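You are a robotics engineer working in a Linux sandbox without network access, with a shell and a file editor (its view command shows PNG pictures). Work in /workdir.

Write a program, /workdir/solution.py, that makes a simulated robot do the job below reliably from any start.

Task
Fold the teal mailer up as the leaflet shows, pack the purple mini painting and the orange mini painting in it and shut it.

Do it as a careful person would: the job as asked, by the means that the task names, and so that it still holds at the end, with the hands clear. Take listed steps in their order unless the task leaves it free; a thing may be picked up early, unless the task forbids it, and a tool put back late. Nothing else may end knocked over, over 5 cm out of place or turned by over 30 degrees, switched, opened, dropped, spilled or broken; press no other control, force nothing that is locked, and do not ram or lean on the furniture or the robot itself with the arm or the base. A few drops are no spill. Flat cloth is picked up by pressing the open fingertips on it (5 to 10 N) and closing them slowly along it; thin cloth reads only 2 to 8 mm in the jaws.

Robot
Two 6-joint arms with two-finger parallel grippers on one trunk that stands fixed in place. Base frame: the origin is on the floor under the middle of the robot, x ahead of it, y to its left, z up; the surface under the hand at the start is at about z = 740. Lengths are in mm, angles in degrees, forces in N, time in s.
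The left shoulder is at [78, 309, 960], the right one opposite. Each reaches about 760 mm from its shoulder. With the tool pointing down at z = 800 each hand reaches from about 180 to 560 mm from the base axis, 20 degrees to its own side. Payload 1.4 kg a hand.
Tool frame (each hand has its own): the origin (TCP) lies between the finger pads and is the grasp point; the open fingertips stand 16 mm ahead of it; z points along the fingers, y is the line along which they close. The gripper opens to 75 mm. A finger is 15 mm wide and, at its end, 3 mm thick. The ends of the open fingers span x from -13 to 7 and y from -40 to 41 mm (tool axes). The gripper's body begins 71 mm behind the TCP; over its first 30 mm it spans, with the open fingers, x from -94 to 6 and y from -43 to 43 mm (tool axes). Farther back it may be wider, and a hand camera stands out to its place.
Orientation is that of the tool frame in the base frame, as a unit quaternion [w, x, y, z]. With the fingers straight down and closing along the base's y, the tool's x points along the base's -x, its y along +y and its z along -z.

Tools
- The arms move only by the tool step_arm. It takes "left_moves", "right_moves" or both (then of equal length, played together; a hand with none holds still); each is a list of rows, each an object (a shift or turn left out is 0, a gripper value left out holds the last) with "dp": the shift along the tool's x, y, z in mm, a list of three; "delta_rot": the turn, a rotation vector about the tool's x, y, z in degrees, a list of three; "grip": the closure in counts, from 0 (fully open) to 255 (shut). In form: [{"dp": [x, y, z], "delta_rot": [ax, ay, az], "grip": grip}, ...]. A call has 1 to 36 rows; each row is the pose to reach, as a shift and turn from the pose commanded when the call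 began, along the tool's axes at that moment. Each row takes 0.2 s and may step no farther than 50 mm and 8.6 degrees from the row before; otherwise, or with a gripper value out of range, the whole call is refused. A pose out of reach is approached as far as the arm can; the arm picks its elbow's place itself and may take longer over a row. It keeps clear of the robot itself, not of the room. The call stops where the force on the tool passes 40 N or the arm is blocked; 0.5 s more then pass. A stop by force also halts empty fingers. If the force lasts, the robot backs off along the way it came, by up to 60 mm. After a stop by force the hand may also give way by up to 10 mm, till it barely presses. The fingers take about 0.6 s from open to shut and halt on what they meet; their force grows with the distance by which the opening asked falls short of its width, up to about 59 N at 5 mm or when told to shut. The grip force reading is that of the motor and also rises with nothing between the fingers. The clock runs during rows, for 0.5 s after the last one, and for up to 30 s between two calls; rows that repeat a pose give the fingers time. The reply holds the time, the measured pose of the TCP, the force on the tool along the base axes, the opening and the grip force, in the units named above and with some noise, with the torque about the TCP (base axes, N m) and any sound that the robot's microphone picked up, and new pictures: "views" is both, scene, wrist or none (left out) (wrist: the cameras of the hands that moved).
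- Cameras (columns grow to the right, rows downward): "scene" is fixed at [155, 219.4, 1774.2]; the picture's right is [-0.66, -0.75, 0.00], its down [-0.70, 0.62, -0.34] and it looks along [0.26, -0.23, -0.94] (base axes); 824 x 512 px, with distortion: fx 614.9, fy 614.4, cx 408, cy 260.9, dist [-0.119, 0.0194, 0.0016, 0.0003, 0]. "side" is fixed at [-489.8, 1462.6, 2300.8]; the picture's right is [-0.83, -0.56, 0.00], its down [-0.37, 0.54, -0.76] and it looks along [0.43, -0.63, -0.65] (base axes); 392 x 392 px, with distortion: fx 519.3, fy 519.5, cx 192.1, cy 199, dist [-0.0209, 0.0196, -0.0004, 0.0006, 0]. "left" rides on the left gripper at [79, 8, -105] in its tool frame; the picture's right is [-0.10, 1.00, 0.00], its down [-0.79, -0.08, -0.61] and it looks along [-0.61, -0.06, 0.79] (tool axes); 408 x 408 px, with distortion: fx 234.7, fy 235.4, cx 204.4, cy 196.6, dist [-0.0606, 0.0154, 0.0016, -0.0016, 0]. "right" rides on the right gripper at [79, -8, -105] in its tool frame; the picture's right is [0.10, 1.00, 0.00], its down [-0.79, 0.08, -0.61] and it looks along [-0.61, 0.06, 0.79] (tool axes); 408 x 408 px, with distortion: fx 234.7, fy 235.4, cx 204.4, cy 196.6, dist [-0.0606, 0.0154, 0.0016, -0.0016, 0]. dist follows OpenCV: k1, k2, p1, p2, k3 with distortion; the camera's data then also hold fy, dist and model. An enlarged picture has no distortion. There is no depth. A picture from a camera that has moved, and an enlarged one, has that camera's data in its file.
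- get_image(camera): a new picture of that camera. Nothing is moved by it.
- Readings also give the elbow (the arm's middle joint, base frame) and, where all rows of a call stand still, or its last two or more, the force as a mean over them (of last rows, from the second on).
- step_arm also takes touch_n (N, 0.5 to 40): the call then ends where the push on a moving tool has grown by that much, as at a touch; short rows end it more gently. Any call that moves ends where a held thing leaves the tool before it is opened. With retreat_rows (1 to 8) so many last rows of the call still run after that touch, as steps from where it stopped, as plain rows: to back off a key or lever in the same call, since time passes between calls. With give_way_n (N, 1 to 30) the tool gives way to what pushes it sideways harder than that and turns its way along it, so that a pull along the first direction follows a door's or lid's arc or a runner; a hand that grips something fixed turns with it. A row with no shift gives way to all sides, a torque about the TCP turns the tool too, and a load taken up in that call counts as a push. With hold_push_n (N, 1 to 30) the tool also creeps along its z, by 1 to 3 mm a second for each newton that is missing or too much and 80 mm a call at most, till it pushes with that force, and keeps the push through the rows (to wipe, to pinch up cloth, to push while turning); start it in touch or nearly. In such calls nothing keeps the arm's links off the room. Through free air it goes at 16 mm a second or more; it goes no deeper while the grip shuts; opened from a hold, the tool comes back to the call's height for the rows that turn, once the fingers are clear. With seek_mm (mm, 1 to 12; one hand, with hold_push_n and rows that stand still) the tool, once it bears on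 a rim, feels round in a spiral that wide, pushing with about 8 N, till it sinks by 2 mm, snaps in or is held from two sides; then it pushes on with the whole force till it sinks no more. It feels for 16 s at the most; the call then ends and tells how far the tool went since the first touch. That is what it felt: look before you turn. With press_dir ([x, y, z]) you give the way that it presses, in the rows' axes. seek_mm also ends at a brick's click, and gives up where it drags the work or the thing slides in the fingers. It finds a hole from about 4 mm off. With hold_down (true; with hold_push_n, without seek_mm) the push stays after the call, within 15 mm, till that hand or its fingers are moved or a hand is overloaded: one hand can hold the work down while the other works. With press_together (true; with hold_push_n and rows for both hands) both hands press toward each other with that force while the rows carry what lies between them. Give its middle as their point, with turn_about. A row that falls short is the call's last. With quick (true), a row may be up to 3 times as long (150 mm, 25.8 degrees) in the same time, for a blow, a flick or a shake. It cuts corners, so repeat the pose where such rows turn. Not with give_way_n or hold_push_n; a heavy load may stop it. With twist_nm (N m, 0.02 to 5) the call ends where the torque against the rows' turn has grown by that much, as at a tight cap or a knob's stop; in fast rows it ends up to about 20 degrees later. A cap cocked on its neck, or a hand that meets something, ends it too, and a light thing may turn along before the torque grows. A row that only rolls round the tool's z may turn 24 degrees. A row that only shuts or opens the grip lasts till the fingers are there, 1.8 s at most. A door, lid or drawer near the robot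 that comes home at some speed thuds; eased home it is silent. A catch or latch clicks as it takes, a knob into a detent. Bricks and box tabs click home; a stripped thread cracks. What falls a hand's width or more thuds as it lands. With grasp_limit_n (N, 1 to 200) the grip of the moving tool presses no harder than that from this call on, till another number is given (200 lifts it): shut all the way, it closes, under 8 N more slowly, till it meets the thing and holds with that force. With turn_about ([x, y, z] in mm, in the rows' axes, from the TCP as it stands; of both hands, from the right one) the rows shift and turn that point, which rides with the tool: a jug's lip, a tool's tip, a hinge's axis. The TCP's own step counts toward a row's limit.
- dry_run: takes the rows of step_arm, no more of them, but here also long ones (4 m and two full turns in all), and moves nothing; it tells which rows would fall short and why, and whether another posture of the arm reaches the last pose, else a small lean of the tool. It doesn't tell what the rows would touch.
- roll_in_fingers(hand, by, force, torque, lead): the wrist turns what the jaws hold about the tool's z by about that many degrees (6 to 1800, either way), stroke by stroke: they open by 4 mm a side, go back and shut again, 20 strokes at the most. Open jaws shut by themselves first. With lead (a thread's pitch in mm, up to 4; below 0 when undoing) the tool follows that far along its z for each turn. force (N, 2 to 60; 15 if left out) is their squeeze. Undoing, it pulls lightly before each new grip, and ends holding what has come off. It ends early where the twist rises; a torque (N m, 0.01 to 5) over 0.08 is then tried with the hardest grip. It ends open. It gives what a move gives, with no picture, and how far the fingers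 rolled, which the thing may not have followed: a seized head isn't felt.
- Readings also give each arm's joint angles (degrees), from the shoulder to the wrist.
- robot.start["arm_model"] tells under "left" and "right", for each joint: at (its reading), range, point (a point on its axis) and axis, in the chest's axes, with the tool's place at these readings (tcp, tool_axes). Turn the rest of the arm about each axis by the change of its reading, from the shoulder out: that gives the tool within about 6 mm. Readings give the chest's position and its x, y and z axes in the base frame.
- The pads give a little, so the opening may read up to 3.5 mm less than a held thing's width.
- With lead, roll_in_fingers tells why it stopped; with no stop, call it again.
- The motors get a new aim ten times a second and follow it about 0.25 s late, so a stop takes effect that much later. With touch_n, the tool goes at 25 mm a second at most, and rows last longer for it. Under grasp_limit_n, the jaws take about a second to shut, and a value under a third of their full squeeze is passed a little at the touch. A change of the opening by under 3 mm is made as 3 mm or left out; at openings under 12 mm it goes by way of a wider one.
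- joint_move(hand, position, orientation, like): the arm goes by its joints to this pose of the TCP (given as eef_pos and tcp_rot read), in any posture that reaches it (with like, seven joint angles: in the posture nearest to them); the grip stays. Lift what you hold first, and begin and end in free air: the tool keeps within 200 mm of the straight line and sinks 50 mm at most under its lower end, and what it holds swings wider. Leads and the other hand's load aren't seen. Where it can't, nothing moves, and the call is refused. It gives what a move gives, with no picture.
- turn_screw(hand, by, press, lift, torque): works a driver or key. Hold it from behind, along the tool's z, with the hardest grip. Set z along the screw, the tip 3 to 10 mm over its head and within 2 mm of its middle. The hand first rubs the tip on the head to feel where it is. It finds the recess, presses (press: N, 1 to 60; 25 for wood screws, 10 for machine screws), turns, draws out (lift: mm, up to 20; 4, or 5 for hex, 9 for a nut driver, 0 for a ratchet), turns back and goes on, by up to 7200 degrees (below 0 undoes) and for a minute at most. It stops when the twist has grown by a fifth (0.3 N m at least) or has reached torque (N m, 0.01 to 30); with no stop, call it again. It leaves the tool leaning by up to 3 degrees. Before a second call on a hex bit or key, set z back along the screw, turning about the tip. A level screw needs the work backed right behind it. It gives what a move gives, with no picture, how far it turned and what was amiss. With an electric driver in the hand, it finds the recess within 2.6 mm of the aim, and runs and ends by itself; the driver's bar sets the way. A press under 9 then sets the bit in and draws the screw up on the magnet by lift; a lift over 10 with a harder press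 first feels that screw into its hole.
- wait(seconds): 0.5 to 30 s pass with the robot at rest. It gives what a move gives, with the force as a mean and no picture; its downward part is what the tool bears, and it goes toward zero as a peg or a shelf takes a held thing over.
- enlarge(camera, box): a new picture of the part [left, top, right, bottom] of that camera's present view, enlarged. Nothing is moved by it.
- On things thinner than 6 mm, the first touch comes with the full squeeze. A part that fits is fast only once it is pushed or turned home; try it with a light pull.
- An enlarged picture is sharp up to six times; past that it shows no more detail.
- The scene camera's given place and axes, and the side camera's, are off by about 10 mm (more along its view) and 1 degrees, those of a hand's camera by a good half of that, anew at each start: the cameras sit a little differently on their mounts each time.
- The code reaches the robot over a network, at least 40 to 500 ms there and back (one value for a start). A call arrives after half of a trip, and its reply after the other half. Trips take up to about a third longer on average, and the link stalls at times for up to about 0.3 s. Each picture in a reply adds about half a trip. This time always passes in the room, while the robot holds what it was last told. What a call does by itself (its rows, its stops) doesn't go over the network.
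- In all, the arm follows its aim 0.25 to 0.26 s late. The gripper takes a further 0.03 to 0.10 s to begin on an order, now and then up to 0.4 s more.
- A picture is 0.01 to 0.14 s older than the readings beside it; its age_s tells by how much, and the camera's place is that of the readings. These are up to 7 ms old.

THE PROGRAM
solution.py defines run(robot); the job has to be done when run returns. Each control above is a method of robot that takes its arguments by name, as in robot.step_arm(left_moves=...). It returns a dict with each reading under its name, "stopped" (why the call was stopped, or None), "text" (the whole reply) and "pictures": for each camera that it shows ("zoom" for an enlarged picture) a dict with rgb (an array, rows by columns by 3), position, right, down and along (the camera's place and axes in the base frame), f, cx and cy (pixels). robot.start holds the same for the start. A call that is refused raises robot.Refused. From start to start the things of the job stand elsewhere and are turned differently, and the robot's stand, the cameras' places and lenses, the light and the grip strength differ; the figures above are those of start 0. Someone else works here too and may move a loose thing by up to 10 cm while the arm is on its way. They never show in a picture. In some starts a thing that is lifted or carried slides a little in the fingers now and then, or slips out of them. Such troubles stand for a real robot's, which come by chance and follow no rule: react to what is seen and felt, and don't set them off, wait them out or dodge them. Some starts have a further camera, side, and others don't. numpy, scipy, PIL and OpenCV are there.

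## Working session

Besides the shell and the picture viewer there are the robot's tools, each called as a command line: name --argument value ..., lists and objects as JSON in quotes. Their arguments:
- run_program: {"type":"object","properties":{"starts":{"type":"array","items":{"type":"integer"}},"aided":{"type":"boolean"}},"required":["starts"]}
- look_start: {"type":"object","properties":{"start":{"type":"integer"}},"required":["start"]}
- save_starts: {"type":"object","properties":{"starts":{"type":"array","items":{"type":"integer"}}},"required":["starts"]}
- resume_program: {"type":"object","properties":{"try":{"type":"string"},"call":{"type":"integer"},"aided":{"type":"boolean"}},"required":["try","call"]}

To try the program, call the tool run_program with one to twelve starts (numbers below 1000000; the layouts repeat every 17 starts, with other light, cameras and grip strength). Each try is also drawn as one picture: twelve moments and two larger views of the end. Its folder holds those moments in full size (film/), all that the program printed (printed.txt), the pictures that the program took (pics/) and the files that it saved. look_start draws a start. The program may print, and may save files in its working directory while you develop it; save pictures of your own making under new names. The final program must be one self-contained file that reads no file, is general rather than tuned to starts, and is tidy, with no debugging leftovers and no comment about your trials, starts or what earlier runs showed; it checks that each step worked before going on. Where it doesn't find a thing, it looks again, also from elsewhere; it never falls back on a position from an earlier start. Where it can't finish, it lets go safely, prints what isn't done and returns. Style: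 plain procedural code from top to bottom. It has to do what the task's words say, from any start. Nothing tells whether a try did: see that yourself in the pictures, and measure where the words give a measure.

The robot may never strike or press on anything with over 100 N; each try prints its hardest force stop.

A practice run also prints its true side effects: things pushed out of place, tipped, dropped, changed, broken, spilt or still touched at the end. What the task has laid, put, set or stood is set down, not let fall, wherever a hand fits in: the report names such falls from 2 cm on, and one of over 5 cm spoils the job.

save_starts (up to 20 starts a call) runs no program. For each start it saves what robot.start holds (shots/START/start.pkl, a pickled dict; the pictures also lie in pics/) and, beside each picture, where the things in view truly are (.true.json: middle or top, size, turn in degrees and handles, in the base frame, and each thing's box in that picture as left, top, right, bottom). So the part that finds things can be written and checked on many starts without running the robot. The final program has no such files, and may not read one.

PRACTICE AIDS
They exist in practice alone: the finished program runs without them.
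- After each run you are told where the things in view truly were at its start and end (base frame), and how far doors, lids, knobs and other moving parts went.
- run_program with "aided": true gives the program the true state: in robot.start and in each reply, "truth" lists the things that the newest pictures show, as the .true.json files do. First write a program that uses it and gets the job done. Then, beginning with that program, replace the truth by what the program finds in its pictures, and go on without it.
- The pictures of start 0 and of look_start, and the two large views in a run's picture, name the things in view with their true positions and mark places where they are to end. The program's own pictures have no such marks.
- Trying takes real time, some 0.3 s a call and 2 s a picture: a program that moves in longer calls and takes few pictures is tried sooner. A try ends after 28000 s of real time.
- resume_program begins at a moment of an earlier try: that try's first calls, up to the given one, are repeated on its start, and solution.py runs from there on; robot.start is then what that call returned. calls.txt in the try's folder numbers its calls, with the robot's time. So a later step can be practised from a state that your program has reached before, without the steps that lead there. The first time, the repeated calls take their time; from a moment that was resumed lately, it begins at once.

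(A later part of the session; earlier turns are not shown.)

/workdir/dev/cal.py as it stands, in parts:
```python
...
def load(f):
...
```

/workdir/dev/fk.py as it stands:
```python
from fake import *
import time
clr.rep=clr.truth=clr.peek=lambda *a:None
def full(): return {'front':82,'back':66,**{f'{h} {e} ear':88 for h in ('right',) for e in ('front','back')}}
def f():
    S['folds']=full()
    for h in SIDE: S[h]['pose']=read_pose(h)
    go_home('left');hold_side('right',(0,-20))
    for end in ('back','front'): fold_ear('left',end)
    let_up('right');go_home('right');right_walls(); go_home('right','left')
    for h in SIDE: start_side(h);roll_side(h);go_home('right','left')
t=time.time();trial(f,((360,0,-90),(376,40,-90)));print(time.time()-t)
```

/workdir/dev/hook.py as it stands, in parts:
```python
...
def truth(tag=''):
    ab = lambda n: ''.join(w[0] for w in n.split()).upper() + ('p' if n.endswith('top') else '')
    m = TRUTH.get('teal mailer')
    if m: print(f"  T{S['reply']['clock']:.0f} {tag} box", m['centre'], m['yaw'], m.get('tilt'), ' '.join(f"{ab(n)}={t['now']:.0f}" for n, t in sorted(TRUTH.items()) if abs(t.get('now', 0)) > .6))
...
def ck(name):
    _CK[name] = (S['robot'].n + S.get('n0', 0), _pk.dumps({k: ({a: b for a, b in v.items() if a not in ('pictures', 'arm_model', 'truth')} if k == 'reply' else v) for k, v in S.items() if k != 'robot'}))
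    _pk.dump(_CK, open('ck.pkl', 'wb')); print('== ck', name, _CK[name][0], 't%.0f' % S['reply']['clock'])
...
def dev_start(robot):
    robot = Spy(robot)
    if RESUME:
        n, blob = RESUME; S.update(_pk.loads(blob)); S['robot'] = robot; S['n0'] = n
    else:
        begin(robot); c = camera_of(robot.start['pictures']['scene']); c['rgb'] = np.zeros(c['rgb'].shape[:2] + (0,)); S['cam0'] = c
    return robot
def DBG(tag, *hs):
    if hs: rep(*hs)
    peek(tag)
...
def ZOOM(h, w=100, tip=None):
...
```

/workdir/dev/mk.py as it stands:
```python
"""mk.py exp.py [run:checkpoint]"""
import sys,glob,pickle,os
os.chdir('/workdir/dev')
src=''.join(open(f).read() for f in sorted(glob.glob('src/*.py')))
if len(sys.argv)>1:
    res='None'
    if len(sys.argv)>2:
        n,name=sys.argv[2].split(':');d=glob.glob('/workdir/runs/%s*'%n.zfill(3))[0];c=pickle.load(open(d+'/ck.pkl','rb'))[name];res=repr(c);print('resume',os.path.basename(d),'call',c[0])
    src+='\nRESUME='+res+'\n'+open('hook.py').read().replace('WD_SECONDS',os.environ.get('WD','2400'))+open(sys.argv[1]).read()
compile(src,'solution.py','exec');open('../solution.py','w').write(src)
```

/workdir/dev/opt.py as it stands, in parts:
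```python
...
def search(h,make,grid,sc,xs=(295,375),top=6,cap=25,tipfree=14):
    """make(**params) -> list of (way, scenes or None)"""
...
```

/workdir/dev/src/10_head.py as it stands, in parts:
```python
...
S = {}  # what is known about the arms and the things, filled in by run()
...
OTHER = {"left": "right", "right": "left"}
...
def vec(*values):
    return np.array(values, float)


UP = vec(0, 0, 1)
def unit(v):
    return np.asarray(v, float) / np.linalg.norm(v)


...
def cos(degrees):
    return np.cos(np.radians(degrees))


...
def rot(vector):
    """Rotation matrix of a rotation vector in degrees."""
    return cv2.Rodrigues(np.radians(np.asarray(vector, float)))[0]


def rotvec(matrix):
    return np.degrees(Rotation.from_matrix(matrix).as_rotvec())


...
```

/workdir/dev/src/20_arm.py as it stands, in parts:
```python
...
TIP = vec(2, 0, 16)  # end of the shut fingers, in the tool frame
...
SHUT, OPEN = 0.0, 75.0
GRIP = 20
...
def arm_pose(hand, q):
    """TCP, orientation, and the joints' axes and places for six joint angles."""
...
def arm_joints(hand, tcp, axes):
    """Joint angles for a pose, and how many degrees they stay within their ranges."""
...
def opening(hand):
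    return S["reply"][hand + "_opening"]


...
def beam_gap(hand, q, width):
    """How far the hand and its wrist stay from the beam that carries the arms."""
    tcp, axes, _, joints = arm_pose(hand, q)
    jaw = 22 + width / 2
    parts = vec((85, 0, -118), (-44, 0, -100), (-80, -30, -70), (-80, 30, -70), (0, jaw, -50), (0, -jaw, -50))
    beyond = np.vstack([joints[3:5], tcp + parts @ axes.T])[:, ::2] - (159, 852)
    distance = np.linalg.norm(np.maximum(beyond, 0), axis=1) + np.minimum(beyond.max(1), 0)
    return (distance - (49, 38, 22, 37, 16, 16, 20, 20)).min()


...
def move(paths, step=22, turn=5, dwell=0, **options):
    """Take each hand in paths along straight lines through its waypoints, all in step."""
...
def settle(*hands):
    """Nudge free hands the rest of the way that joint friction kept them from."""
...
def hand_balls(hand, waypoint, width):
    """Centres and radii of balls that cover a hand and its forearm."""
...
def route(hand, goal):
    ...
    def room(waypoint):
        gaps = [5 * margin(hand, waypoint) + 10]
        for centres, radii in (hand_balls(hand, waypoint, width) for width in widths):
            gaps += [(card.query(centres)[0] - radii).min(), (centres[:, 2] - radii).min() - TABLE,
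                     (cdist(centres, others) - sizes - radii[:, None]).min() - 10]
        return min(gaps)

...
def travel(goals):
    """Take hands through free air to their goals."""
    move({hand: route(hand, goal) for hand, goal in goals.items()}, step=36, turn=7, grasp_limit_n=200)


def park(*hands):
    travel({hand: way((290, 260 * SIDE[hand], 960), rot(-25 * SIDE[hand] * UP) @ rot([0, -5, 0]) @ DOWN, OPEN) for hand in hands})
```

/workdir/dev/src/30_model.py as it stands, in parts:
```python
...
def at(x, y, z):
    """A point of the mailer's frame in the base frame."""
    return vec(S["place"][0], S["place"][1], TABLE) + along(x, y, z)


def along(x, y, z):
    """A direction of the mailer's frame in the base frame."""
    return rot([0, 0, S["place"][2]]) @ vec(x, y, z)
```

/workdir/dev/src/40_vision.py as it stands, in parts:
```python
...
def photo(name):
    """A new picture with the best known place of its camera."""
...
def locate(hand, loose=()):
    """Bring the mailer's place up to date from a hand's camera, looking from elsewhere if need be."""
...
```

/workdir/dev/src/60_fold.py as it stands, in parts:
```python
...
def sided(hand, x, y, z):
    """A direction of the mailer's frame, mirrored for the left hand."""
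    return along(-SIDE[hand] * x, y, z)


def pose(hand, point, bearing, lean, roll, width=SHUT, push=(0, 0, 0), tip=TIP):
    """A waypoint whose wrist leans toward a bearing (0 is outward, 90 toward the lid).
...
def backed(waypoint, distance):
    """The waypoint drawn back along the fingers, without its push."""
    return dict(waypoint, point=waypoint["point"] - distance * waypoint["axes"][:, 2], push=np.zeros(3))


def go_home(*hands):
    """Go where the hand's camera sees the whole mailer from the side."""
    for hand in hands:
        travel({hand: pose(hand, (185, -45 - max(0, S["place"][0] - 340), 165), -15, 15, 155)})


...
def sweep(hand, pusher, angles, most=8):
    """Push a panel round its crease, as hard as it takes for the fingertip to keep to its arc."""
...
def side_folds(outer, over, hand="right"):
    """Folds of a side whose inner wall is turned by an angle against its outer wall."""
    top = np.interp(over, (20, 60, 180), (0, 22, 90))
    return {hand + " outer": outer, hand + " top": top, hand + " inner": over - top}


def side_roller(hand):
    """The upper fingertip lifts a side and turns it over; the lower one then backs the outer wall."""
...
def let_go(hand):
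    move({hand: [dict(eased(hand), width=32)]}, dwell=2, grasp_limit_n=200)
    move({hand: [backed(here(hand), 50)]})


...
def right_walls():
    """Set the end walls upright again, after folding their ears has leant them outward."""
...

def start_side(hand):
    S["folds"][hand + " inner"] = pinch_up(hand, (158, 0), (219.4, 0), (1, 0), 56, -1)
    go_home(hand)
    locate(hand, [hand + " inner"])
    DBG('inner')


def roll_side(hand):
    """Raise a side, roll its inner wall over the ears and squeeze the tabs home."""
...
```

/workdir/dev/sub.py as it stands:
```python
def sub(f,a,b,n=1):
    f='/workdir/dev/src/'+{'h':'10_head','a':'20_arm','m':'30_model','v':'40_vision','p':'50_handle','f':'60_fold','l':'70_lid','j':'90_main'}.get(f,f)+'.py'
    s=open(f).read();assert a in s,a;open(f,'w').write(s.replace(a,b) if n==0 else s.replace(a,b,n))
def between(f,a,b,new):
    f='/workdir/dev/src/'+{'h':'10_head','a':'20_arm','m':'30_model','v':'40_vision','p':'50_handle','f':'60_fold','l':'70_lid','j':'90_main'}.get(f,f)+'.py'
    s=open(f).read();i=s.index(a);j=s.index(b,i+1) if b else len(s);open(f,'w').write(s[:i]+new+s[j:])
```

resume_program --try "050_start11" --call 372 --aided true

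```text
start 11: the program crashed; ended at 782 s after 60 calls; force stops 0; side effects: none; picture: runs/053_start11/film.png
truly, at the start (base frame, mm): teal mailer middle [405.0, 61.0, 741.0], turned -70.0 degrees; purple mini painting middle [314.0, -186.0, 749.0], turned -115.0 degrees; teal mailer inside top [409.0, 62.0, 743.0], turned -70.0 degrees; orange mini painting middle [477.0, -279.0, 749.0], turned 2.0 degrees; teal mailer left front ear middle [285.0, 134.0, 741.0], turned to -0.0 degrees (shut 90.0, open 0.0); teal mailer front wall middle [323.0, 30.0, 741.0], turned to 0.0 degrees (shut 90.0, open 0.0); teal mailer left outer wall middle [363.0, 173.0, 741.0], turned to -0.0 degrees (shut 90.0, open 0.0); teal mailer left wall top middle [351.0, 206.0, 741.0], turned to 0.0 degrees (shut 90.0, open 0.0); teal mailer right front ear middle [362.0, -72.0, 741.0], turned to -0.0 degrees (shut 90.0, open 0.0); teal mailer left inner wall middle [339.0, 238.0, 741.0], turned to 0.0 degrees (shut 90.0, open 0.0); teal mailer right inner wall middle [471.0, -117.0, 741.0], turned to 0.0 degrees (shut 90.0, open 0.0); teal mailer left back ear middle [448.0, 194.0, 741.0], turned to 0.0 degrees (shut 90.0, open 0.0); teal mailer right wall top middle [459.0, -84.0, 741.0], turned to 0.0 degrees (shut 90.0, open 0.0); teal mailer back wall middle [488.0, 91.0, 741.0], turned to -0.0 degrees (shut 90.0, open 0.0); teal mailer right outer wall middle [447.0, -52.0, 741.0], turned to -0.0 degrees (shut 90.0, open 0.0); teal mailer right back ear middle [524.0, -12.0, 741.0], turned to 0.0 degrees (shut 90.0, open 0.0)
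truly, at the end (base frame, mm): teal mailer middle [357.0, 13.0, 741.0], turned -91.0 degrees; purple mini painting middle [278.0, -337.0, 749.0], turned 179.0 degrees; teal mailer inside top [361.0, 13.0, 743.0], turned -91.0 degrees; orange mini painting middle [498.0, -341.0, 749.0], turned -1.0 degrees; teal mailer front wall middle [297.0, 14.0, 772.0], turned to 82.5 degrees (shut 90.0, open 0.0); teal mailer left front ear middle [323.0, 98.0, 775.0], turned to 90.6 degrees (shut 90.0, open 0.0); teal mailer right lid wing middle [430.0, -88.0, 858.0], turned to -2.2 degrees (shut 90.0, open 0.0); teal mailer left back ear middle [395.0, 97.0, 775.0], turned to 90.5 degrees (shut 90.0, open 0.0); teal mailer lid middle [431.0, 12.0, 858.0], turned to 1.4 degrees (shut 90.0, open 0.0); teal mailer right front ear middle [320.0, -70.0, 775.0], turned to 92.0 degrees (shut 90.0, open 0.0); teal mailer back wall middle [419.0, 12.0, 773.0], turned to 80.8 degrees (shut 90.0, open 0.0); teal mailer left lid wing middle [433.0, 112.0, 858.0], turned to 0.1 degrees (shut 90.0, open 0.0); teal mailer left outer wall middle [359.0, 133.0, 742.0], turned to 0.3 degrees (shut 90.0, open 0.0); teal mailer right back ear middle [392.0, -75.0, 775.0], turned to 84.5 degrees (shut 90.0, open 0.0); teal mailer right wall top middle [354.0, -142.0, 742.0], turned to 1.1 degrees (shut 90.0, open 0.0); teal mailer right inner wall middle [354.0, -176.0, 743.0], turned to 1.2 degrees (shut 90.0, open 0.0)
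truly, parts that move: teal mailer left front ear turns from 90 (shut) to 0 (open) degrees: -0 at the start, -1.2 to 155.8 on the way, 90.6 at the end; teal mailer front wall turns from 90 (shut) to 0 (open) degrees: 0 at the start, 0 to 92.4 on the way, 82.5 at the end; teal mailer left outer wall turns from 90 (shut) to 0 (open) degrees: -0 at the start, -0 to 0.3 on the way, 0.3 at the end; teal mailer left wall top turns from 90 (shut) to 0 (open) degrees: 0 at the start, 0 to 1.2 on the way, 1.1 at the end; teal mailer right front ear turns from 90 (shut) to 0 (open) degrees: -0 at the start, -0 to 92 on the way, 92 at the end; teal mailer left inner wall turns from 90 (shut) to 0 (open) degrees: 0 at the start, 0 to 0 on the way, -0 at the end; teal mailer right inner wall turns from 90 (shut) to 0 (open) degrees: 0 at the start, 0 to 1.2 on the way, 1.2 at the end; teal mailer left back ear turns from 90 (shut) to 0 (open) degrees: 0 at the start, -1.1 to 155.6 on the way, 90.5 at the end
  T672 shifted box [357.0, 14.0, 742.0] -91.0 0 BW=66 FW=82 LBE=-1 LFE=-1 LWTp=1 RBE=84 RFE=92 RIW=1 RLW=-2 RWTp=1
[10:F1.0 e-1,-0,-0][28:F1.3 e-0,3,0][47:F1.7 e-1,4,2][66:F2.1 e-2,1,-1][84:F2.2 e-0,-1,0][102:F2.4 e-0,-3,-1][121:F2.5 e-0,-0,-0][140:F2.5 e-3,-1,-3][158:F2.5 e-4,-0,-3]  T713 rest box [357.0, 14.0, 741.0] -91.0 0 BW=60 FW=82 LBE=90 LFE=-1 LWTp=1 RBE=84 RFE=92 RIW=1 RLW=-2 RWTp=1 TF=-1
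[10:F1.0 e1,-0,0][28:F1.0 e-1,-1,-1][47:F1.1 e-1,-2,-2][66:F1.0 e0,2,1][84:F1.0 e0,2,1][102:F1.3 e-1,1,2][121:F1.4 e-0,-0,1][140:F1.6 e-1,0,1][158:F1.6 e-1,-1,-1]  T739 rest box [357.0, 14.0, 742.0] -91.0 0 BW=60 FW=70 LBE=90 LFE=91 LWTp=1 RBE=84 RFE=92 RIW=1 RLW=-2 RWTp=1 TF=-1
== ck ears0 420 t744
   t772 r [ 91.5  49.2 119.8] e[2.3 4.2 1.2] o0.0/35.0
  T772 held box [357.0, 13.0, 744.0] -91.0 2 BW=92 FW=92 LBE=90 LFE=91 LWTp=1 L=6 RBE=84 RFE=92 RIW=1 RLW=1 RWTp=1 TF=-1
  >> right hand out of reach, approached as far as the arm can: row 13 (row 13: the arm would meet the other arm; short by 5.0 mm and 3.0 degrees)
Traceback (most recent call last):
  File "solution.py", line 1477, in run
    go_home('right'); locate('right', ['front','back']); park('left'); truth(); ck('ears')
    ~~~~~~~^^^^^^^^^
  File "solution.py", line 1002, in go_home
    travel({hand: pose(hand, (185, -45 - max(0, S["place"][0] - 340), 165), -15, 15, 155)})
    ~~~~~~^^^^^^^^^^^^^^^^^^^^^^^^^^^^^^^^^^^^^^^^^^^^^^^^^^^^^^^^^^^^^^^^^^^^^^^^^^^^^^^^^
  File "solution.py", line 383, in travel
    move({hand: route(hand, goal) for hand, goal in goals.items()}, step=36, turn=7, grasp_limit_n=200)
    ~~~~^^^^^^^^^^^^^^^^^^^^^^^^^^^^^^^^^^^^^^^^^^^^^^^^^^^^^^^^^^^^^^^^^^^^^^^^^^^^^^^^^^^^^^^^^^^^^^^
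  File "solution.py", line 276, in move
    send({hand: own + own[-1:] * dwell for hand, own in rows.items()}, **options)
    ~~~~^^^^^^^^^^^^^^^^^^^^^^^^^^^^^^^^^^^^^^^^^^^^^^^^^^^^^^^^^^^^^^^^^^^^^^^^^
  File "solution.py", line 248, in send
    raise Trouble("a move was cut short: %s" % (reply["stopped"] or "out of reach"))
<run_path>.Trouble: a move was cut short: out of reach
```

```bash
cd /workdir/dev; cat > x3.py <<'EOF'
def run(robot):
    robot=dev_start(robot); park('right','left'); rng=np.random.default_rng(1); out=[]
    def row(h,w):
        p0,R0=S[h]['command'];return dict(dp=(R0.T@(w['point']-w['axes']@w['tip']-p0)).tolist(),delta_rot=rotvec(R0.T@w['axes']).tolist())
    def ok(h,w): return arm_joints(h,w['point']-w['axes']@w['tip'],w['axes'])[1]>6 and beam_gap(h,arm_joints(h,w['point']-w['axes']@w['tip'],w['axes'])[0],75)>25
    def rnd(h,X): return pose(h,(X,rng.uniform(-50,50),rng.uniform(20,130)),rng.uniform(-90,20),rng.uniform(0,60),rng.uniform(-200,40))
    while len(out)<130:
        a,b=rnd('left',rng.uniform(-20,60)),rnd('right',260)
        c=dict(b,point=b['point']+along(-260,0,0))
        if not(ok('left',a) and all(ok('right',dict(b,point=b['point']+along(-k,0,0))) for k in (0,90,180,260))): continue
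        out.append(('arm',a,b,c,robot.dry_run(left_moves=[row('left',a)]*2,right_moves=[row('right',b),row('right',c)])['text']))
    n=0
    while n<130:
        b=pose('right',(rng.uniform(0,220),20,rng.uniform(5,120)),rng.uniform(-100,10),rng.uniform(0,70),rng.uniform(-200,40)); c=dict(b,point=b['point']+along(0,-150,0))
        qc=arm_joints('right',c['point']-c['axes']@TIP,c['axes'])
        if not ok('right',b) or qc[1]<3 or beam_gap('right',qc[0],75)>15: continue
        n+=1;out.append(('body',None,b,c,robot.dry_run(right_moves=[row('right',b),row('right',c)])['text']))
    _pk.dump((out,opening('left'),opening('right')),open('guard.pkl','wb')); print(out[0][-1],out[-1][-1])
EOF
python3 mk.py x3.py 53:ears0
```

```text
resume 053_start11 call 420
```

resume_program --try "053_start11" --call 420

```text
start 11: the program ran to its end; ended at 813 s after 261 calls; force stops 0; side effects: none; picture: runs/054_start11/film.png
truly, at the start (base frame, mm): teal mailer middle [405.0, 61.0, 741.0], turned -70.0 degrees; purple mini painting middle [314.0, -186.0, 749.0], turned -115.0 degrees; teal mailer inside top [409.0, 62.0, 743.0], turned -70.0 degrees; orange mini painting middle [477.0, -279.0, 749.0], turned 2.0 degrees; teal mailer left front ear middle [285.0, 134.0, 741.0], turned to -0.0 degrees (shut 90.0, open 0.0); teal mailer front wall middle [323.0, 30.0, 741.0], turned to 0.0 degrees (shut 90.0, open 0.0); teal mailer left outer wall middle [363.0, 173.0, 741.0], turned to -0.0 degrees (shut 90.0, open 0.0); teal mailer left wall top middle [351.0, 206.0, 741.0], turned to 0.0 degrees (shut 90.0, open 0.0); teal mailer right front ear middle [362.0, -72.0, 741.0], turned to -0.0 degrees (shut 90.0, open 0.0); teal mailer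 left inner wall middle [339.0, 238.0, 741.0], turned to 0.0 degrees (shut 90.0, open 0.0); teal mailer right inner wall middle [471.0, -117.0, 741.0], turned to 0.0 degrees (shut 90.0, open 0.0); teal mailer left back ear middle [448.0, 194.0, 741.0], turned to 0.0 degrees (shut 90.0, open 0.0); teal mailer right wall top middle [459.0, -84.0, 741.0], turned to 0.0 degrees (shut 90.0, open 0.0); teal mailer back wall middle [488.0, 91.0, 741.0], turned to -0.0 degrees (shut 90.0, open 0.0); teal mailer right outer wall middle [447.0, -52.0, 741.0], turned to -0.0 degrees (shut 90.0, open 0.0); teal mailer right back ear middle [524.0, -12.0, 741.0], turned to 0.0 degrees (shut 90.0, open 0.0)
truly, at the end (base frame, mm): teal mailer middle [357.0, 14.0, 742.0], turned -91.0 degrees; purple mini painting middle [278.0, -337.0, 749.0], turned 179.0 degrees; teal mailer inside top [361.0, 14.0, 743.0], turned -91.0 degrees; orange mini painting middle [498.0, -341.0, 749.0], turned -1.0 degrees; teal mailer left inner wall middle [360.0, 203.0, 742.0], turned to -0.0 degrees (shut 90.0, open 0.0); teal mailer left front ear middle [316.0, 99.0, 778.0], turned to 90.6 degrees (shut 90.0, open 0.0); teal mailer left wall top middle [360.0, 169.0, 742.0], turned to 1.1 degrees (shut 90.0, open 0.0); teal mailer right inner wall middle [354.0, -175.0, 743.0], turned to 1.2 degrees (shut 90.0, open 0.0); teal mailer left lid wing middle [475.0, 112.0, 844.0], turned to 0.1 degrees (shut 90.0, open 0.0); teal mailer left outer wall middle [359.0, 134.0, 741.0], turned to -0.0 degrees (shut 90.0, open 0.0); teal mailer right wall top middle [355.0, -141.0, 742.0], turned to 1.1 degrees (shut 90.0, open 0.0); teal mailer left back ear middle [409.0, 98.0, 780.0], turned to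 90.5 degrees (shut 90.0, open 0.0); teal mailer right front ear middle [313.0, -69.0, 778.0], turned to 92.0 degrees (shut 90.0, open 0.0); teal mailer right lid wing middle [472.0, -88.0, 843.0], turned to -2.3 degrees (shut 90.0, open 0.0); teal mailer right outer wall middle [355.0, -106.0, 742.0], turned to -0.0 degrees (shut 90.0, open 0.0); teal mailer right back ear middle [406.0, -74.0, 780.0], turned to 84.5 degrees (shut 90.0, open 0.0)
truly, parts that move: teal mailer left front ear turns from 90 (shut) to 0 (open) degrees: -0 at the start, -1.2 to 155.8 on the way, 90.6 at the end; teal mailer front wall turns from 90 (shut) to 0 (open) degrees: 0 at the start, 0 to 89 on the way, 70.3 at the end; teal mailer left outer wall turns from 90 (shut) to 0 (open) degrees: -0 at the start, -0 to -0 on the way, -0 at the end; teal mailer left wall top turns from 90 (shut) to 0 (open) degrees: 0 at the start, 0 to 1.2 on the way, 1.1 at the end; teal mailer right front ear turns from 90 (shut) to 0 (open) degrees: -0 at the start, -0 to 92 on the way, 92 at the end; teal mailer left inner wall turns from 90 (shut) to 0 (open) degrees: 0 at the start, 0 to 0 on the way, -0 at the end; teal mailer right inner wall turns from 90 (shut) to 0 (open) degrees: 0 at the start, 0 to 1.2 on the way, 1.2 at the end; teal mailer left back ear turns from 90 (shut) to 0 (open) degrees: 0 at the start, -1.1 to 155.6 on the way, 90.5 at the end
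every row is in reach every row is in reach
```

```bash
cd /workdir/dev; cat > o9.py <<'EOF'
from dp import *
import pickle,re,collections
out,ol,orr=pickle.load(open('../runs/054_start11/guard.pkl','rb'));print(ol,orr)
print(collections.Counter((o[0],re.sub(r'[\d.]+','#',o[-1])[:150]) for o in out).most_common(12))
names=['fin']*16+['car']*12+['mot']*3+['rod']*3+['cam']+['link']*3+['fore']*8
res=collections.defaultdict(list)
for k,a,b,c,t in out:
    m=re.search(r'row 2: the arm would meet the (other arm|robot.s body); short by ([\d.]+) mm and ([\d.]+)',t)
    if 'row 1' in t: continue
    w=dict(c,point=c['point']+unit(b['point']-c['point'])*float(m[2])) if m else c
    if k=='arm':
        (p,r),(q,s)=hand_balls('left',a,ol),hand_balls('right',w,orr);D=cdist(p,q)-r[:,None]-s;i,j=np.unravel_index(D.argmin(),D.shape)
        res[k,bool(m),*sorted((names[i],names[j]))].append(round(D.min()))
    else:
        p,r=hand_balls('right',w,orr);bey=p[:,::2]-(159,852);d=np.linalg.norm(np.maximum(bey,0),axis=1)+np.minimum(bey.max(1),0)-r
        res[k,bool(m),names[d.argmin()]].append((round(d.min()),round(beam_gap('right',arm_joints('right',w['point']-w['axes']@TIP,w['axes'])[0],orr))))
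for k in sorted(res): print(k,sorted(res[k])[::1+len(res[k])//14])
EOF
python3 o9.py
```

```text
74.8 74.8
[(('arm', 'every row is in reach'), 83), (('body', 'every row is in reach'), 67), (('body', "right hand would fall short: row # (row #: the arm would meet the robot's body; short by # mm and # degrees; no clear posture reaches the last pose fr"), 62), (('arm', 'right hand would fall short: row # (row #: the arm would meet the other arm; short by # mm and # degrees; another posture of the arm reaches the last '), 47), (('body', "right hand would fall short: row # (row #: the arm would meet the robot's body; short by # mm and # degrees; another posture of the arm reaches the la"), 1)]
('arm', False, 'cam', 'cam') [-27, -22]
('arm', False, 'cam', 'car') [-25, 8, 22]
('arm', False, 'cam', 'fin') [-35, -9, -6, 17, 25, 30]
('arm', False, 'cam', 'link') [4]
('arm', False, 'cam', 'mot') [-34]
('arm', False, 'cam', 'rod') [-16]
('arm', False, 'car', 'car') [-32, -25, -23]
('arm', False, 'car', 'fin') [-26, -23, -21, -16, -14, -11, -9, -1, 2, 6, 23]
('arm', False, 'car', 'rod') [-20, -17]
('arm', False, 'fin', 'fin') [-22, -19, -15, -13, -11, -5, -2, 4, 6, 10, 15, 19, 29, 43]
('arm', False, 'fin', 'mot') [-28, -25]
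('arm', False, 'fin', 'rod') [8]
('arm', True, 'cam', 'cam') [-17]
('arm', True, 'cam', 'car') [-31, -10]
('arm', True, 'cam', 'fin') [-5]
('arm', True, 'cam', 'link') [-25]
('arm', True, 'cam', 'mot') [-35]
('arm', True, 'car', 'car') [-35, -34, -32, -20, -16, 1, 7]
('arm', True, 'car', 'fin') [-27, -25, -24, -20, -17, -15, -8, -2, 8, 18]
('arm', True, 'car', 'link') [26]
('arm', True, 'fin', 'fin') [-20, -20, -15, -14, -13, -9, -5, -5, -2]
('arm', True, 'fin', 'link') [8]
('arm', True, 'fin', 'mot') [-27, -27, -21, 8]
('body', False, 'cam') [(-2, 2), (-1, 3), (2, -3), (4, 8), (5, 9), (6, 10), (7, 11), (8, 12), (10, 14), (11, 1), (20, 8)]
('body', False, 'car') [(24, 6)]
('body', False, 'fin') [(6, -5), (11, -5), (15, -5), (16, -4), (18, 0), (19, 0), (20, 1), (22, 3), (24, 8), (26, 8), (29, 12)]
('body', False, 'link') [(13, -7)]
('body', True, 'cam') [(-31, -27), (-11, -7), (-8, -4), (-6, -2), (-6, -2), (-4, 0), (-3, 1), (-2, 2), (-2, 2), (-1, 3), (2, 6), (5, -4), (7, 11)]
('body', True, 'car') [(6, 11), (11, 15), (16, 20)]
('body', True, 'fin') [(6, 10), (7, 2), (8, 5), (9, -12), (9, 27), (12, 18), (17, -4)]
('body', True, 'link') [(4, -6), (5, 5), (7, -1)]
```

```bash
cd /workdir/dev; cat > o9.py <<'EOF'
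from dp import *
import pickle,re,collections
out,ol,orr=pickle.load(open('../runs/054_start11/guard.pkl','rb'))
def parts(h,w):
    R=w['axes'];p=w['point']-R@w['tip'];J=arm_pose(h,arm_joints(h,p,R)[0])[3];L=lambda a,b,n=8:np.linspace(p+R@vec(*a),p+R@vec(*b),n)
    return dict(tip=L((0,0,10),(0,0,-40)),car=L((-44,0,-70),(-44,0,-80),2),mot=L((-44,0,-90),(-44,0,-166)),cam=L((85,0,-118),(85,0,-119),2),link=np.linspace(J[4],J[3],6),fore=np.linspace(J[3],J[2],14),up=np.linspace(J[2],J[1],14))
rows=[];ex=0
for k,a,b,c,t in out:
    if k!='arm': continue
    m=re.search(r'row 2: the arm would meet the (other arm|robot.s body); short by ([\d.]+) mm and ([\d.]+)',t)
    w=dict(c,point=c['point']+unit(b['point']-c['point'])*float(m[2])) if m else c
    A,B=parts('left',a),parts('right',w);d={}
    for i in A:
        for j in B: key=tuple(sorted((i,j)));d[key]=min(d.get(key,999),cdist(A[i],B[j]).min())
    rows.append((bool(m),d,m and (m[2],m[3])))
thr={k:min(d[k] for f,d,_ in rows if not f) for k in rows[0][1]}
print({'-'.join(k):round(v) for k,v in thr.items()})
for f,d,s in rows:
    if f: k=min(d,key=lambda k:d[k]-thr[k]);print('-'.join(k),round(d[k]),s,end='; ')
EOF
python3 o9.py
```

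```text
{'tip-tip': 9, 'car-tip': 47, 'mot-tip': 61, 'cam-tip': 50, 'link-tip': 121, 'fore-tip': 167, 'tip-up': 320, 'car-car': 69, 'car-mot': 70, 'cam-car': 33, 'car-link': 95, 'car-fore': 139, 'car-up': 288, 'mot-mot': 80, 'cam-mot': 25, 'link-mot': 103, 'fore-mot': 138, 'mot-up': 250, 'cam-cam': 24, 'cam-link': 61, 'cam-fore': 106, 'cam-up': 236, 'link-link': 132, 'fore-link': 135, 'link-up': 239, 'fore-fore': 136, 'fore-up': 239, 'up-up': 330}
link-link 135 ('35.0', '0.0'); link-link 133 ('97.0', '0.0'); link-link 152 ('75.0', '0.0'); fore-mot 136 ('183.0', '0.0'); cam-up 241 ('13.0', '0.0'); link-link 133 ('50.0', '0.0'); link-link 142 ('59.0', '0.0'); cam-fore 75 ('13.0', '0.0'); cam-link 55 ('7.0', '0.0'); link-link 141 ('96.0', '0.0'); link-link 142 ('105.0', '0.0'); fore-mot 149 ('43.0', '0.0'); car-car 52 ('32.0', '0.0'); link-link 142 ('6.0', '0.0'); fore-tip 178 ('66.0', '0.0'); car-car 72 ('16.0', '0.0'); fore-tip 169 ('126.0', '0.0'); car-car 60 ('20.0', '0.0'); fore-mot 129 ('27.0', '0.0'); fore-mot 154 ('108.0', '0.0'); link-tip 114 ('34.0', '0.0'); cam-link 60 ('12.0', '0.0'); car-tip 32 ('21.0', '0.0'); link-link 132 ('57.0', '0.0'); link-link 130 ('58.0', '0.0'); car-car 54 ('36.0', '0.0'); link-link 135 ('98.0', '0.0'); link-link 129 ('134.0', '0.0'); cam-link 45 ('35.0', '0.0'); car-fore 137 ('103.0', '0.0'); link-link 131 ('15.0', '0.0'); link-link 142 ('7.0', '0.0'); link-link 144 ('60.0', '0.0'); car-link 127 ('35.0', '0.0'); link-mot 130 ('59.0', '0.0'); link-tip 159 ('45.0', '0.0'); cam-mot 24 ('8.0', '0.0'); link-tip 133 ('74.0', '0.0'); link-link 131 ('55.0', '0.0'); link-link 141 ('47.0', '0.0'); link-link 131 ('5.0', '0.0'); fore-mot 145 ('139.0', '0.0'); fore-mot 185 ('77.0', '0.0'); link-tip 154 ('58.0', '0.0'); car-car 66 ('10.0', '0.0');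 link-link 138 ('124.0', '0.0'); car-car 69 ('17.0', '0.0'); 
```

```bash
cd /workdir/dev; python3 - <<'EOF'
from sub import *
sub('a','(cdist(centres, others) - sizes - radii[:, None]).min() - 10]','(cdist(centres, others) - 1.6 * (sizes + radii[:, None])).min()]')
sub('a','(49, 38, 22, 37, 16, 16, 20, 20)','(49, 38, 23, 37, 30, 30, 24, 24)')
EOF
python3 fk.py
cat > x2.py <<'EOF'
def run(robot):
    dev_start(robot)
    right_walls()
    park('left'); go_home('right'); locate('right', ['front','back']); truth(); ck('ears')
    start_side('right'); ck('pinched')
    roll_side('right'); park('left'); go_home('right'); photo('right'); ck('side1')
EOF
python3 mk.py x2.py 53:ears0
```

```text
(360, 0, -90) {}
(376, 40, -90) {('left', 'travel:383', 'fold_ear:1254'): (3, array([ 13.,  64., -23.,  86., -49.,  30.])), ('right', 'pinch_up:1038', 'start_side:1346'): (3, array([ 43.,  75., -32.,  69., -34.,  56.])), ('right', 'pinch_up:1042', 'start_side:1346'): (3, array([ 43.,  75., -32.,  69., -34.,  56.]))}
5.665978193283081
resume 053_start11 call 420
```

resume_program --try "053_start11" --call 420 --aided true

```text
start 11: the program crashed; ended at 847 s after 38 calls; force stops 0; side effects: gift box flap is still touched; picture: runs/055_start11/film.png
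truly, at the start (base frame, mm): teal mailer middle [405.0, 61.0, 741.0], turned -70.0 degrees; purple mini painting middle [314.0, -186.0, 749.0], turned -115.0 degrees; teal mailer inside top [409.0, 62.0, 743.0], turned -70.0 degrees; orange mini painting middle [477.0, -279.0, 749.0], turned 2.0 degrees; teal mailer left front ear middle [285.0, 134.0, 741.0], turned to -0.0 degrees (shut 90.0, open 0.0); teal mailer front wall middle [323.0, 30.0, 741.0], turned to 0.0 degrees (shut 90.0, open 0.0); teal mailer left outer wall middle [363.0, 173.0, 741.0], turned to -0.0 degrees (shut 90.0, open 0.0); teal mailer left wall top middle [351.0, 206.0, 741.0], turned to 0.0 degrees (shut 90.0, open 0.0); teal mailer right front ear middle [362.0, -72.0, 741.0], turned to -0.0 degrees (shut 90.0, open 0.0); teal mailer left inner wall middle [339.0, 238.0, 741.0], turned to 0.0 degrees (shut 90.0, open 0.0); teal mailer right inner wall middle [471.0, -117.0, 741.0], turned to 0.0 degrees (shut 90.0, open 0.0); teal mailer left back ear middle [448.0, 194.0, 741.0], turned to 0.0 degrees (shut 90.0, open 0.0); teal mailer right wall top middle [459.0, -84.0, 741.0], turned to 0.0 degrees (shut 90.0, open 0.0); teal mailer back wall middle [488.0, 91.0, 741.0], turned to -0.0 degrees (shut 90.0, open 0.0); teal mailer right outer wall middle [447.0, -52.0, 741.0], turned to -0.0 degrees (shut 90.0, open 0.0); teal mailer right back ear middle [524.0, -12.0, 741.0], turned to 0.0 degrees (shut 90.0, open 0.0)
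truly, at the end (base frame, mm): teal mailer middle [294.0, -201.0, 760.0], turned -19.0 degrees; purple mini painting middle [278.0, -337.0, 749.0], turned 179.0 degrees; teal mailer inside top [296.0, -197.0, 760.0], turned -19.0 degrees; orange mini painting middle [500.0, -343.0, 749.0], turned -1.0 degrees; teal mailer left lid wing middle [248.0, -32.0, 818.0], turned to 0.1 degrees (shut 90.0, open 0.0); teal mailer lid middle [342.0, -66.0, 818.0], turned to -1.9 degrees (shut 90.0, open 0.0); teal mailer tuck flap middle [364.0, -5.0, 870.0], turned to -1.0 degrees (shut 90.0, open 0.0); teal mailer front wall middle [279.0, -246.0, 809.0], turned to 82.4 degrees (shut 90.0, open 0.0); teal mailer left front ear middle [207.0, -195.0, 803.0], turned to 90.2 degrees (shut 90.0, open 0.0); teal mailer left back ear middle [234.0, -117.0, 781.0], turned to 90.2 degrees (shut 90.0, open 0.0); teal mailer right front ear middle [366.0, -251.0, 803.0], turned to 91.7 degrees (shut 90.0, open 0.0); teal mailer back wall middle [320.0, -129.0, 763.0], turned to 60.0 degrees (shut 90.0, open 0.0); teal mailer right back ear middle [397.0, -174.0, 780.0], turned to 84.3 degrees (shut 90.0, open 0.0); teal mailer left outer wall middle [181.0, -161.0, 760.0], turned to 0.2 degrees (shut 90.0, open 0.0); teal mailer right lid wing middle [437.0, -99.0, 817.0], turned to -2.3 degrees (shut 90.0, open 0.0); teal mailer left wall top middle [149.0, -150.0, 760.0], turned to 0.9 degrees (shut 90.0, open 0.0)
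truly, parts that move: teal mailer left front ear turns from 90 (shut) to 0 (open) degrees: -0 at the start, -0 to 90.6 on the way, 90.2 at the end; teal mailer front wall turns from 90 (shut) to 0 (open) degrees: 0 at the start, 0 to 92.4 on the way, 82.4 at the end; teal mailer left outer wall turns from 90 (shut) to 0 (open) degrees: -0 at the start, -0 to 0.3 on the way, 0.2 at the end; teal mailer left wall top turns from 90 (shut) to 0 (open) degrees: 0 at the start, 0 to 1.1 on the way, 0.9 at the end; teal mailer right front ear turns from 90 (shut) to 0 (open) degrees: -0 at the start, -0 to 92 on the way, 91.7 at the end; teal mailer left inner wall turns from 90 (shut) to 0 (open) degrees: 0 at the start, 0 to 0 on the way, -0 at the end; teal mailer right inner wall turns from 90 (shut) to 0 (open) degrees: 0 at the start, 0 to 2.2 on the way, 1.3 at the end; teal mailer left back ear turns from 90 (shut) to 0 (open) degrees: 0 at the start, 0 to 90.5 on the way, 90.2 at the end
   t772 r [ 91.4  48.2 119.5] e[2.2 3.1 0.9] o0.0/38.5
  T772 held box [356.0, 13.0, 743.0] -91.0 2 BW=92 FW=92 LBE=90 LFE=91 LWTp=1 L=6 RBE=84 RFE=92 RIW=1 RLW=1 RWTp=1 TF=-1
  T787  box [356.0, 13.0, 741.0] -91.0 0 BW=81 FW=82 LBE=90 LFE=91 LWTp=1 L=1 RBE=84 RFE=92 RIW=1 RLW=-2 RWTp=1 TF=-1
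== ck ears 434 t787
   t815 r [154.4  -0.5   4.6] e[-0.9 -0.2  1.6] o58.3/9.7
  >> the right forearm leant on something, up to 17 N
  >> the right forearm leant on something, up to 18 N
  >> the right forearm leant on something, up to 17 N
   t827 r [113.1  46.9   2.1] e[-42.2  47.3  -0.9] o50.5/0.0
  T827 pinch box [258.0, -20.0, 742.0] -45.0 0 BW=51 FW=92 LBE=90 LFE=91 LWTp=1 L=-2 RBE=84 RFE=92 RIW=1 TF=-1
  >> the right forearm leant on something, up to 16 N
  T842 inner box [263.0, -18.0, 742.0] -46.0 0 BW=60 FW=87 LBE=90 LFE=90 LWTp=1 L=-2 RBE=84 RFE=92 RIW=1 RLW=-2 RWTp=-1 TF=-1
== ck pinched 457 t842
  >> left hand out of reach, approached as far as the arm can: row 11 (row 11: the arm would meet the robot's body; short by 23.0 mm and 2.0 degrees)
Traceback (most recent call last):
  File "solution.py", line 1476, in run
    roll_side('right'); park('left'); go_home('right'); photo('right'); ck('side1')
    ~~~~~~~~~^^^^^^^^^
  File "solution.py", line 1355, in roll_side
    hold_down(OTHER[hand], pose(OTHER[hand], (20, 5, 3), 0, 32, -180, push=(0, 0, -17)))
    ~~~~~~~~~^^^^^^^^^^^^^^^^^^^^^^^^^^^^^^^^^^^^^^^^^^^^^^^^^^^^^^^^^^^^^^^^^^^^^^^^^^^
  File "solution.py", line 1059, in hold_down
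    travel({hand: raised(waypoint, 45)})
    ~~~~~~^^^^^^^^^^^^^^^^^^^^^^^^^^^^^^
  File "solution.py", line 383, in travel
    move({hand: route(hand, goal) for hand, goal in goals.items()}, step=36, turn=7, grasp_limit_n=200)
    ~~~~^^^^^^^^^^^^^^^^^^^^^^^^^^^^^^^^^^^^^^^^^^^^^^^^^^^^^^^^^^^^^^^^^^^^^^^^^^^^^^^^^^^^^^^^^^^^^^^
  File "solution.py", line 276, in move
    send({hand: own + own[-1:] * dwell for hand, own in rows.items()}, **options)
    ~~~~^^^^^^^^^^^^^^^^^^^^^^^^^^^^^^^^^^^^^^^^^^^^^^^^^^^^^^^^^^^^^^^^^^^^^^^^^
  File "solution.py", line 248, in send
    raise Trouble("a move was cut short: %s" % (reply["stopped"] or "out of reach"))
<run_path>.Trouble: a move was cut short: out of reach
```

```bash
cd /workdir/dev; python3 - <<'EOF'
from sub import *
between('f','def start_side',None,'''def front_holder(hand, width, press=0.0, tipped=0.0):
    """A waypoint that holds the front wall out of the other hand's way, the box tipped toward this hand."""
    turn, edge = rot(np.cross(UP, sided(hand, 1, 0, 0)) * tipped), at(0, 0, 0) + sided(hand, 88, 0, 0)
    level = pose(hand, (36, -57, 38), 0, 28, -180, width, (0, 0, -press))
    return dict(level, point=edge + turn @ (level["point"] - edge), axes=turn @ level["axes"])


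def hold_front(hand):
    above = front_holder(hand, 44)
    above["point"] += along(0, -55 * cos(S["folds"]["front"]), 0)
    travel({hand: backed(above, 55)})
    move({hand: [above]}, step=10)
    move({hand: [front_holder(hand, SHUT)]}, dwell=3, grasp_limit_n=GRIP)
    S["folds"]["front"] = 88


def roll_side(hand):
    """Raise a side, roll its inner wall over the ears and squeeze the tabs home."""
    holder, roller = OTHER[hand], side_roller(hand)

    def low(x, z):
        return dict(roller(0), point=at(0, 0, 0) + sided(hand, x, 0, z))

    travel({hand: low(240, 40)})
    hold_front(holder)
    move({hand: [low(238, 6)], holder: [front_holder(holder, SHUT, -.5, 7)]}, step=8, turn=2)
    settle(hand)
    ZOOM(hand); truth('tipped')
    move({hand: [low(203, 5)]}, step=6)
    move({hand: [roller(34, .5)], holder: [front_holder(holder, SHUT, 1)]}, step=5, turn=2)
    move({holder: [front_holder(holder, SHUT, 12)]})
    ZOOM(hand); truth('in')
    for a in np.split(np.linspace(46, 264, 20), 5):
        sweep(hand, roller, a, most=4)
        ZOOM(hand); truth(str(a[-1]))
    move({hand: [dict(roller(271), width=SHUT)]}, dwell=4, grasp_limit_n=GRIP)
    ZOOM(hand); truth('shut')
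    let_go(hand)
    S["folds"].update(side_folds(90, 180, hand))
    let_go(holder)
    DBG('rest')
''')
s=open('fk.py').read().replace("start_side(h);roll_side(h);go_home('right','left')","roll_side(h);park(OTHER[h]);go_home(h)").replace("; go_home('right','left')",";park('left');go_home('right')");open('fk.py','w').write(s)
EOF
python3 fk.py
cat > x2.py <<'EOF'
def run(robot):
    dev_start(robot)
    roll_side('right'); park('left'); go_home('right'); photo('right'); ck('side1')
EOF
python3 mk.py x2.py 55:ears
```

```text
(360, 0, -90) {}
(376, 40, -90) {('left', 'travel:383', 'fold_ear:1254'): (3, array([ 13.,  64., -23.,  86., -49.,  30.]))}
3.529158115386963
resume 055_start11 call 434
```

resume_program --try "055_start11" --call 434 --aided true

```text
start 11: the program ran to its end; ended at 856 s after 48 calls; force stops 0; side effects: none; picture: runs/056_start11/film.png
truly, at the start (base frame, mm): teal mailer middle [405.0, 61.0, 741.0], turned -70.0 degrees; purple mini painting middle [314.0, -186.0, 749.0], turned -115.0 degrees; teal mailer inside top [409.0, 62.0, 743.0], turned -70.0 degrees; orange mini painting middle [477.0, -279.0, 749.0], turned 2.0 degrees; teal mailer left front ear middle [285.0, 134.0, 741.0], turned to -0.0 degrees (shut 90.0, open 0.0); teal mailer front wall middle [323.0, 30.0, 741.0], turned to 0.0 degrees (shut 90.0, open 0.0); teal mailer left outer wall middle [363.0, 173.0, 741.0], turned to -0.0 degrees (shut 90.0, open 0.0); teal mailer left wall top middle [351.0, 206.0, 741.0], turned to 0.0 degrees (shut 90.0, open 0.0); teal mailer right front ear middle [362.0, -72.0, 741.0], turned to -0.0 degrees (shut 90.0, open 0.0); teal mailer left inner wall middle [339.0, 238.0, 741.0], turned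 to 0.0 degrees (shut 90.0, open 0.0); teal mailer right inner wall middle [471.0, -117.0, 741.0], turned to 0.0 degrees (shut 90.0, open 0.0); teal mailer left back ear middle [448.0, 194.0, 741.0], turned to 0.0 degrees (shut 90.0, open 0.0); teal mailer right wall top middle [459.0, -84.0, 741.0], turned to 0.0 degrees (shut 90.0, open 0.0); teal mailer back wall middle [488.0, 91.0, 741.0], turned to -0.0 degrees (shut 90.0, open 0.0); teal mailer right outer wall middle [447.0, -52.0, 741.0], turned to -0.0 degrees (shut 90.0, open 0.0); teal mailer right back ear middle [524.0, -12.0, 741.0], turned to 0.0 degrees (shut 90.0, open 0.0)
truly, at the end (base frame, mm): teal mailer middle [359.0, 17.0, 741.0], turned -92.0 degrees; purple mini painting middle [278.0, -337.0, 749.0], turned 179.0 degrees; teal mailer inside top [363.0, 17.0, 743.0], turned -92.0 degrees; orange mini painting middle [498.0, -341.0, 749.0], turned -1.0 degrees; teal mailer right wall top middle [354.0, -107.0, 797.0], turned to 36.8 degrees (shut 90.0, open 0.0); teal mailer right inner wall middle [355.0, -77.0, 809.0], turned to 70.4 degrees (shut 90.0, open 0.0); teal mailer right front ear middle [320.0, -67.0, 775.0], turned to 90.0 degrees (shut 90.0, open 0.0); teal mailer right lid wing middle [433.0, -86.0, 858.0], turned to -2.2 degrees (shut 90.0, open 0.0); teal mailer right outer wall middle [355.0, -89.0, 768.0], turned to 55.5 degrees (shut 90.0, open 0.0); teal mailer right back ear middle [393.0, -72.0, 776.0], turned to 84.6 degrees (shut 90.0, open 0.0); teal mailer left lid wing middle [440.0, 114.0, 858.0], turned to 0.1 degrees (shut 90.0, open 0.0); teal mailer front wall middle [298.0, 19.0, 772.0], turned to 81.4 degrees (shut 90.0, open 0.0); teal mailer lid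 middle [436.0, 14.0, 858.0], turned to 0.5 degrees (shut 90.0, open 0.0); teal mailer tuck flap middle [451.0, 13.0, 939.0], turned to -1.2 degrees (shut 90.0, open 0.0); teal mailer left inner wall middle [366.0, 206.0, 743.0], turned to 0.1 degrees (shut 90.0, open 0.0); teal mailer left front ear middle [326.0, 103.0, 775.0], turned to 90.5 degrees (shut 90.0, open 0.0)
truly, parts that move: teal mailer left front ear turns from 90 (shut) to 0 (open) degrees: -0 at the start, -0 to 90.6 on the way, 90.5 at the end; teal mailer front wall turns from 90 (shut) to 0 (open) degrees: 0 at the start, 0 to 92.4 on the way, 81.4 at the end; teal mailer left outer wall turns from 90 (shut) to 0 (open) degrees: -0 at the start, -0 to 5.1 on the way, 0.4 at the end; teal mailer left wall top turns from 90 (shut) to 0 (open) degrees: 0 at the start, 0 to 1.1 on the way, 1 at the end; teal mailer right front ear turns from 90 (shut) to 0 (open) degrees: -0 at the start, -0 to 92.1 on the way, 90 at the end; teal mailer left inner wall turns from 90 (shut) to 0 (open) degrees: 0 at the start, 0 to 0.1 on the way, 0.1 at the end; teal mailer right inner wall turns from 90 (shut) to 0 (open) degrees: 0 at the start, 0 to 122.3 on the way, 70.4 at the end; teal mailer left back ear turns from 90 (shut) to 0 (open) degrees: 0 at the start, 0 to 90.5 on the way, 90.4 at the end
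   t804 r [237.2   1.1   7.1] e[-0.8  1.1  1.1] o0.0/39.4
  T804 tipped box [359.0, 16.0, 752.0] -91.0 6 BW=78 FW=89 LBE=90 LFE=90 LOW=5 LWTp=1 L=1 RBE=84 RFE=92 RIW=1 RLW=-2 RWTp=1 TF=-1
   t810 r [192.9  -2.2  31. ] e[-0.3 -2.2  1.6] o0.0/39.3
  T810 in box [359.0, 15.0, 742.0] -91.0 0 BW=78 FW=90 LBE=90 LFE=90 LOW=1 LWTp=1 L=1 RBE=84 RFE=92 RIW=7 RLW=-2 ROW=15 RWTp=8 TF=-1
[46:F0.6 e-2,-2,2][57:F0.2 e-3,-1,2][69:F0.2 e-0,-1,-1][80:F0.7 e2,-1,-1]   t816 r [154.6  -0.7  84.3] e[ 2.  -0.7 -1.3] o13.8/0.1
  T816 80.42105263157895 box [359.0, 15.0, 742.0] -91.0 0 BW=78 FW=90 LBE=90 LFE=90 LOW=1 LWTp=1 L=1 RBE=84 RFE=92 RIW=7 RLW=-2 ROW=48 RWTp=8 TF=-1
[92:F0.7 e-2,-0,2][103:F0.7 e-0,-1,0][115:F1.1 e0,-1,1][126:F1.7 e1,-1,1]   t822 r [ 86.4  -1.1 104.9] e[ 1.1 -1.1  0.8] o57.8/0.0
  T822 126.3157894736842 box [359.0, 15.0, 742.0] -91.0 0 BW=77 FW=90 LBE=90 LFE=90 LOW=1 LWTp=1 L=1 RBE=89 RFE=92 RIW=6 RLW=-2 ROW=88 RWTp=6 TF=-1
[138:F1.9 e2,-0,1][149:F2.0 e2,-1,-3][161:F2.2 e1,0,0][172:F2.7 e1,0,2]   t828 r [44.9  0.3 82.3] e[0.6 0.3 1.9] o54.8/0.0
  T828 172.21052631578948 box [359.0, 15.0, 741.0] -91.0 0 BW=78 FW=90 LBE=90 LFE=90 LOW=1 LWTp=1 L=1 RBE=96 RFE=92 RIW=13 RLW=-2 ROW=90 RWTp=61 TF=-1
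[184:F2.1 e2,1,4][195:F2.3 e1,2,1][207:F2.3 e1,3,1][218:F2.4 e1,3,2]   t832 r [47.8  3.3 48.8] e[1.2 3.3 1.8] o40.0/0.1
  T832 218.10526315789474 box [359.0, 15.0, 741.0] -91.0 0 BW=78 FW=90 LBE=90 LFE=90 LOW=1 LWTp=1 L=1 RBE=96 RFE=92 RIW=63 RLW=-2 ROW=90 RWTp=64 TF=-1
[230:F1.2 e0,3,4][241:F1.3 e1,3,4]  >> the right forearm leant on something, up to 6 N
[253:F1.3 e1,3,6]  >> the right forearm leant on something, up to 11 N
[264:F1.1 e-0,3,9]   t838 r [71.   2.7 34.5] e[-0.2  2.7  8.9] o17.3/9.7
  T838 264.0 box [359.0, 15.0, 741.0] -91.0 0 BW=79 FW=91 LBE=90 LFE=90 LOW=1 LWTp=1 L=1 RBE=89 RFE=91 RIW=111 RLW=-2 ROW=90 RWTp=56 TF=-1
  >> the right forearm leant on something, up to 9 N
   t840 r [76.7  2.6 33.6] e[0.7 2.6 9.4] o10.0/18.9
  T840 shut box [359.0, 15.0, 741.0] -91.0 0 BW=80 FW=91 LBE=90 LFE=90 LOW=1 LWTp=1 L=1 RBE=90 RFE=90 RIW=122 RLW=-2 ROW=90 RWTp=56 TF=-1
  >> the right forearm leant on something, up to 8 N
  >> the right forearm leant on something, up to 9 N
  T848 rest box [359.0, 17.0, 741.0] -92.0 0 BW=80 FW=81 LBE=90 LFE=90 LWTp=1 RBE=85 RFE=90 RIW=70 RLW=-2 ROW=56 RWTp=37 TF=-1
== ck side1 482 t855
```

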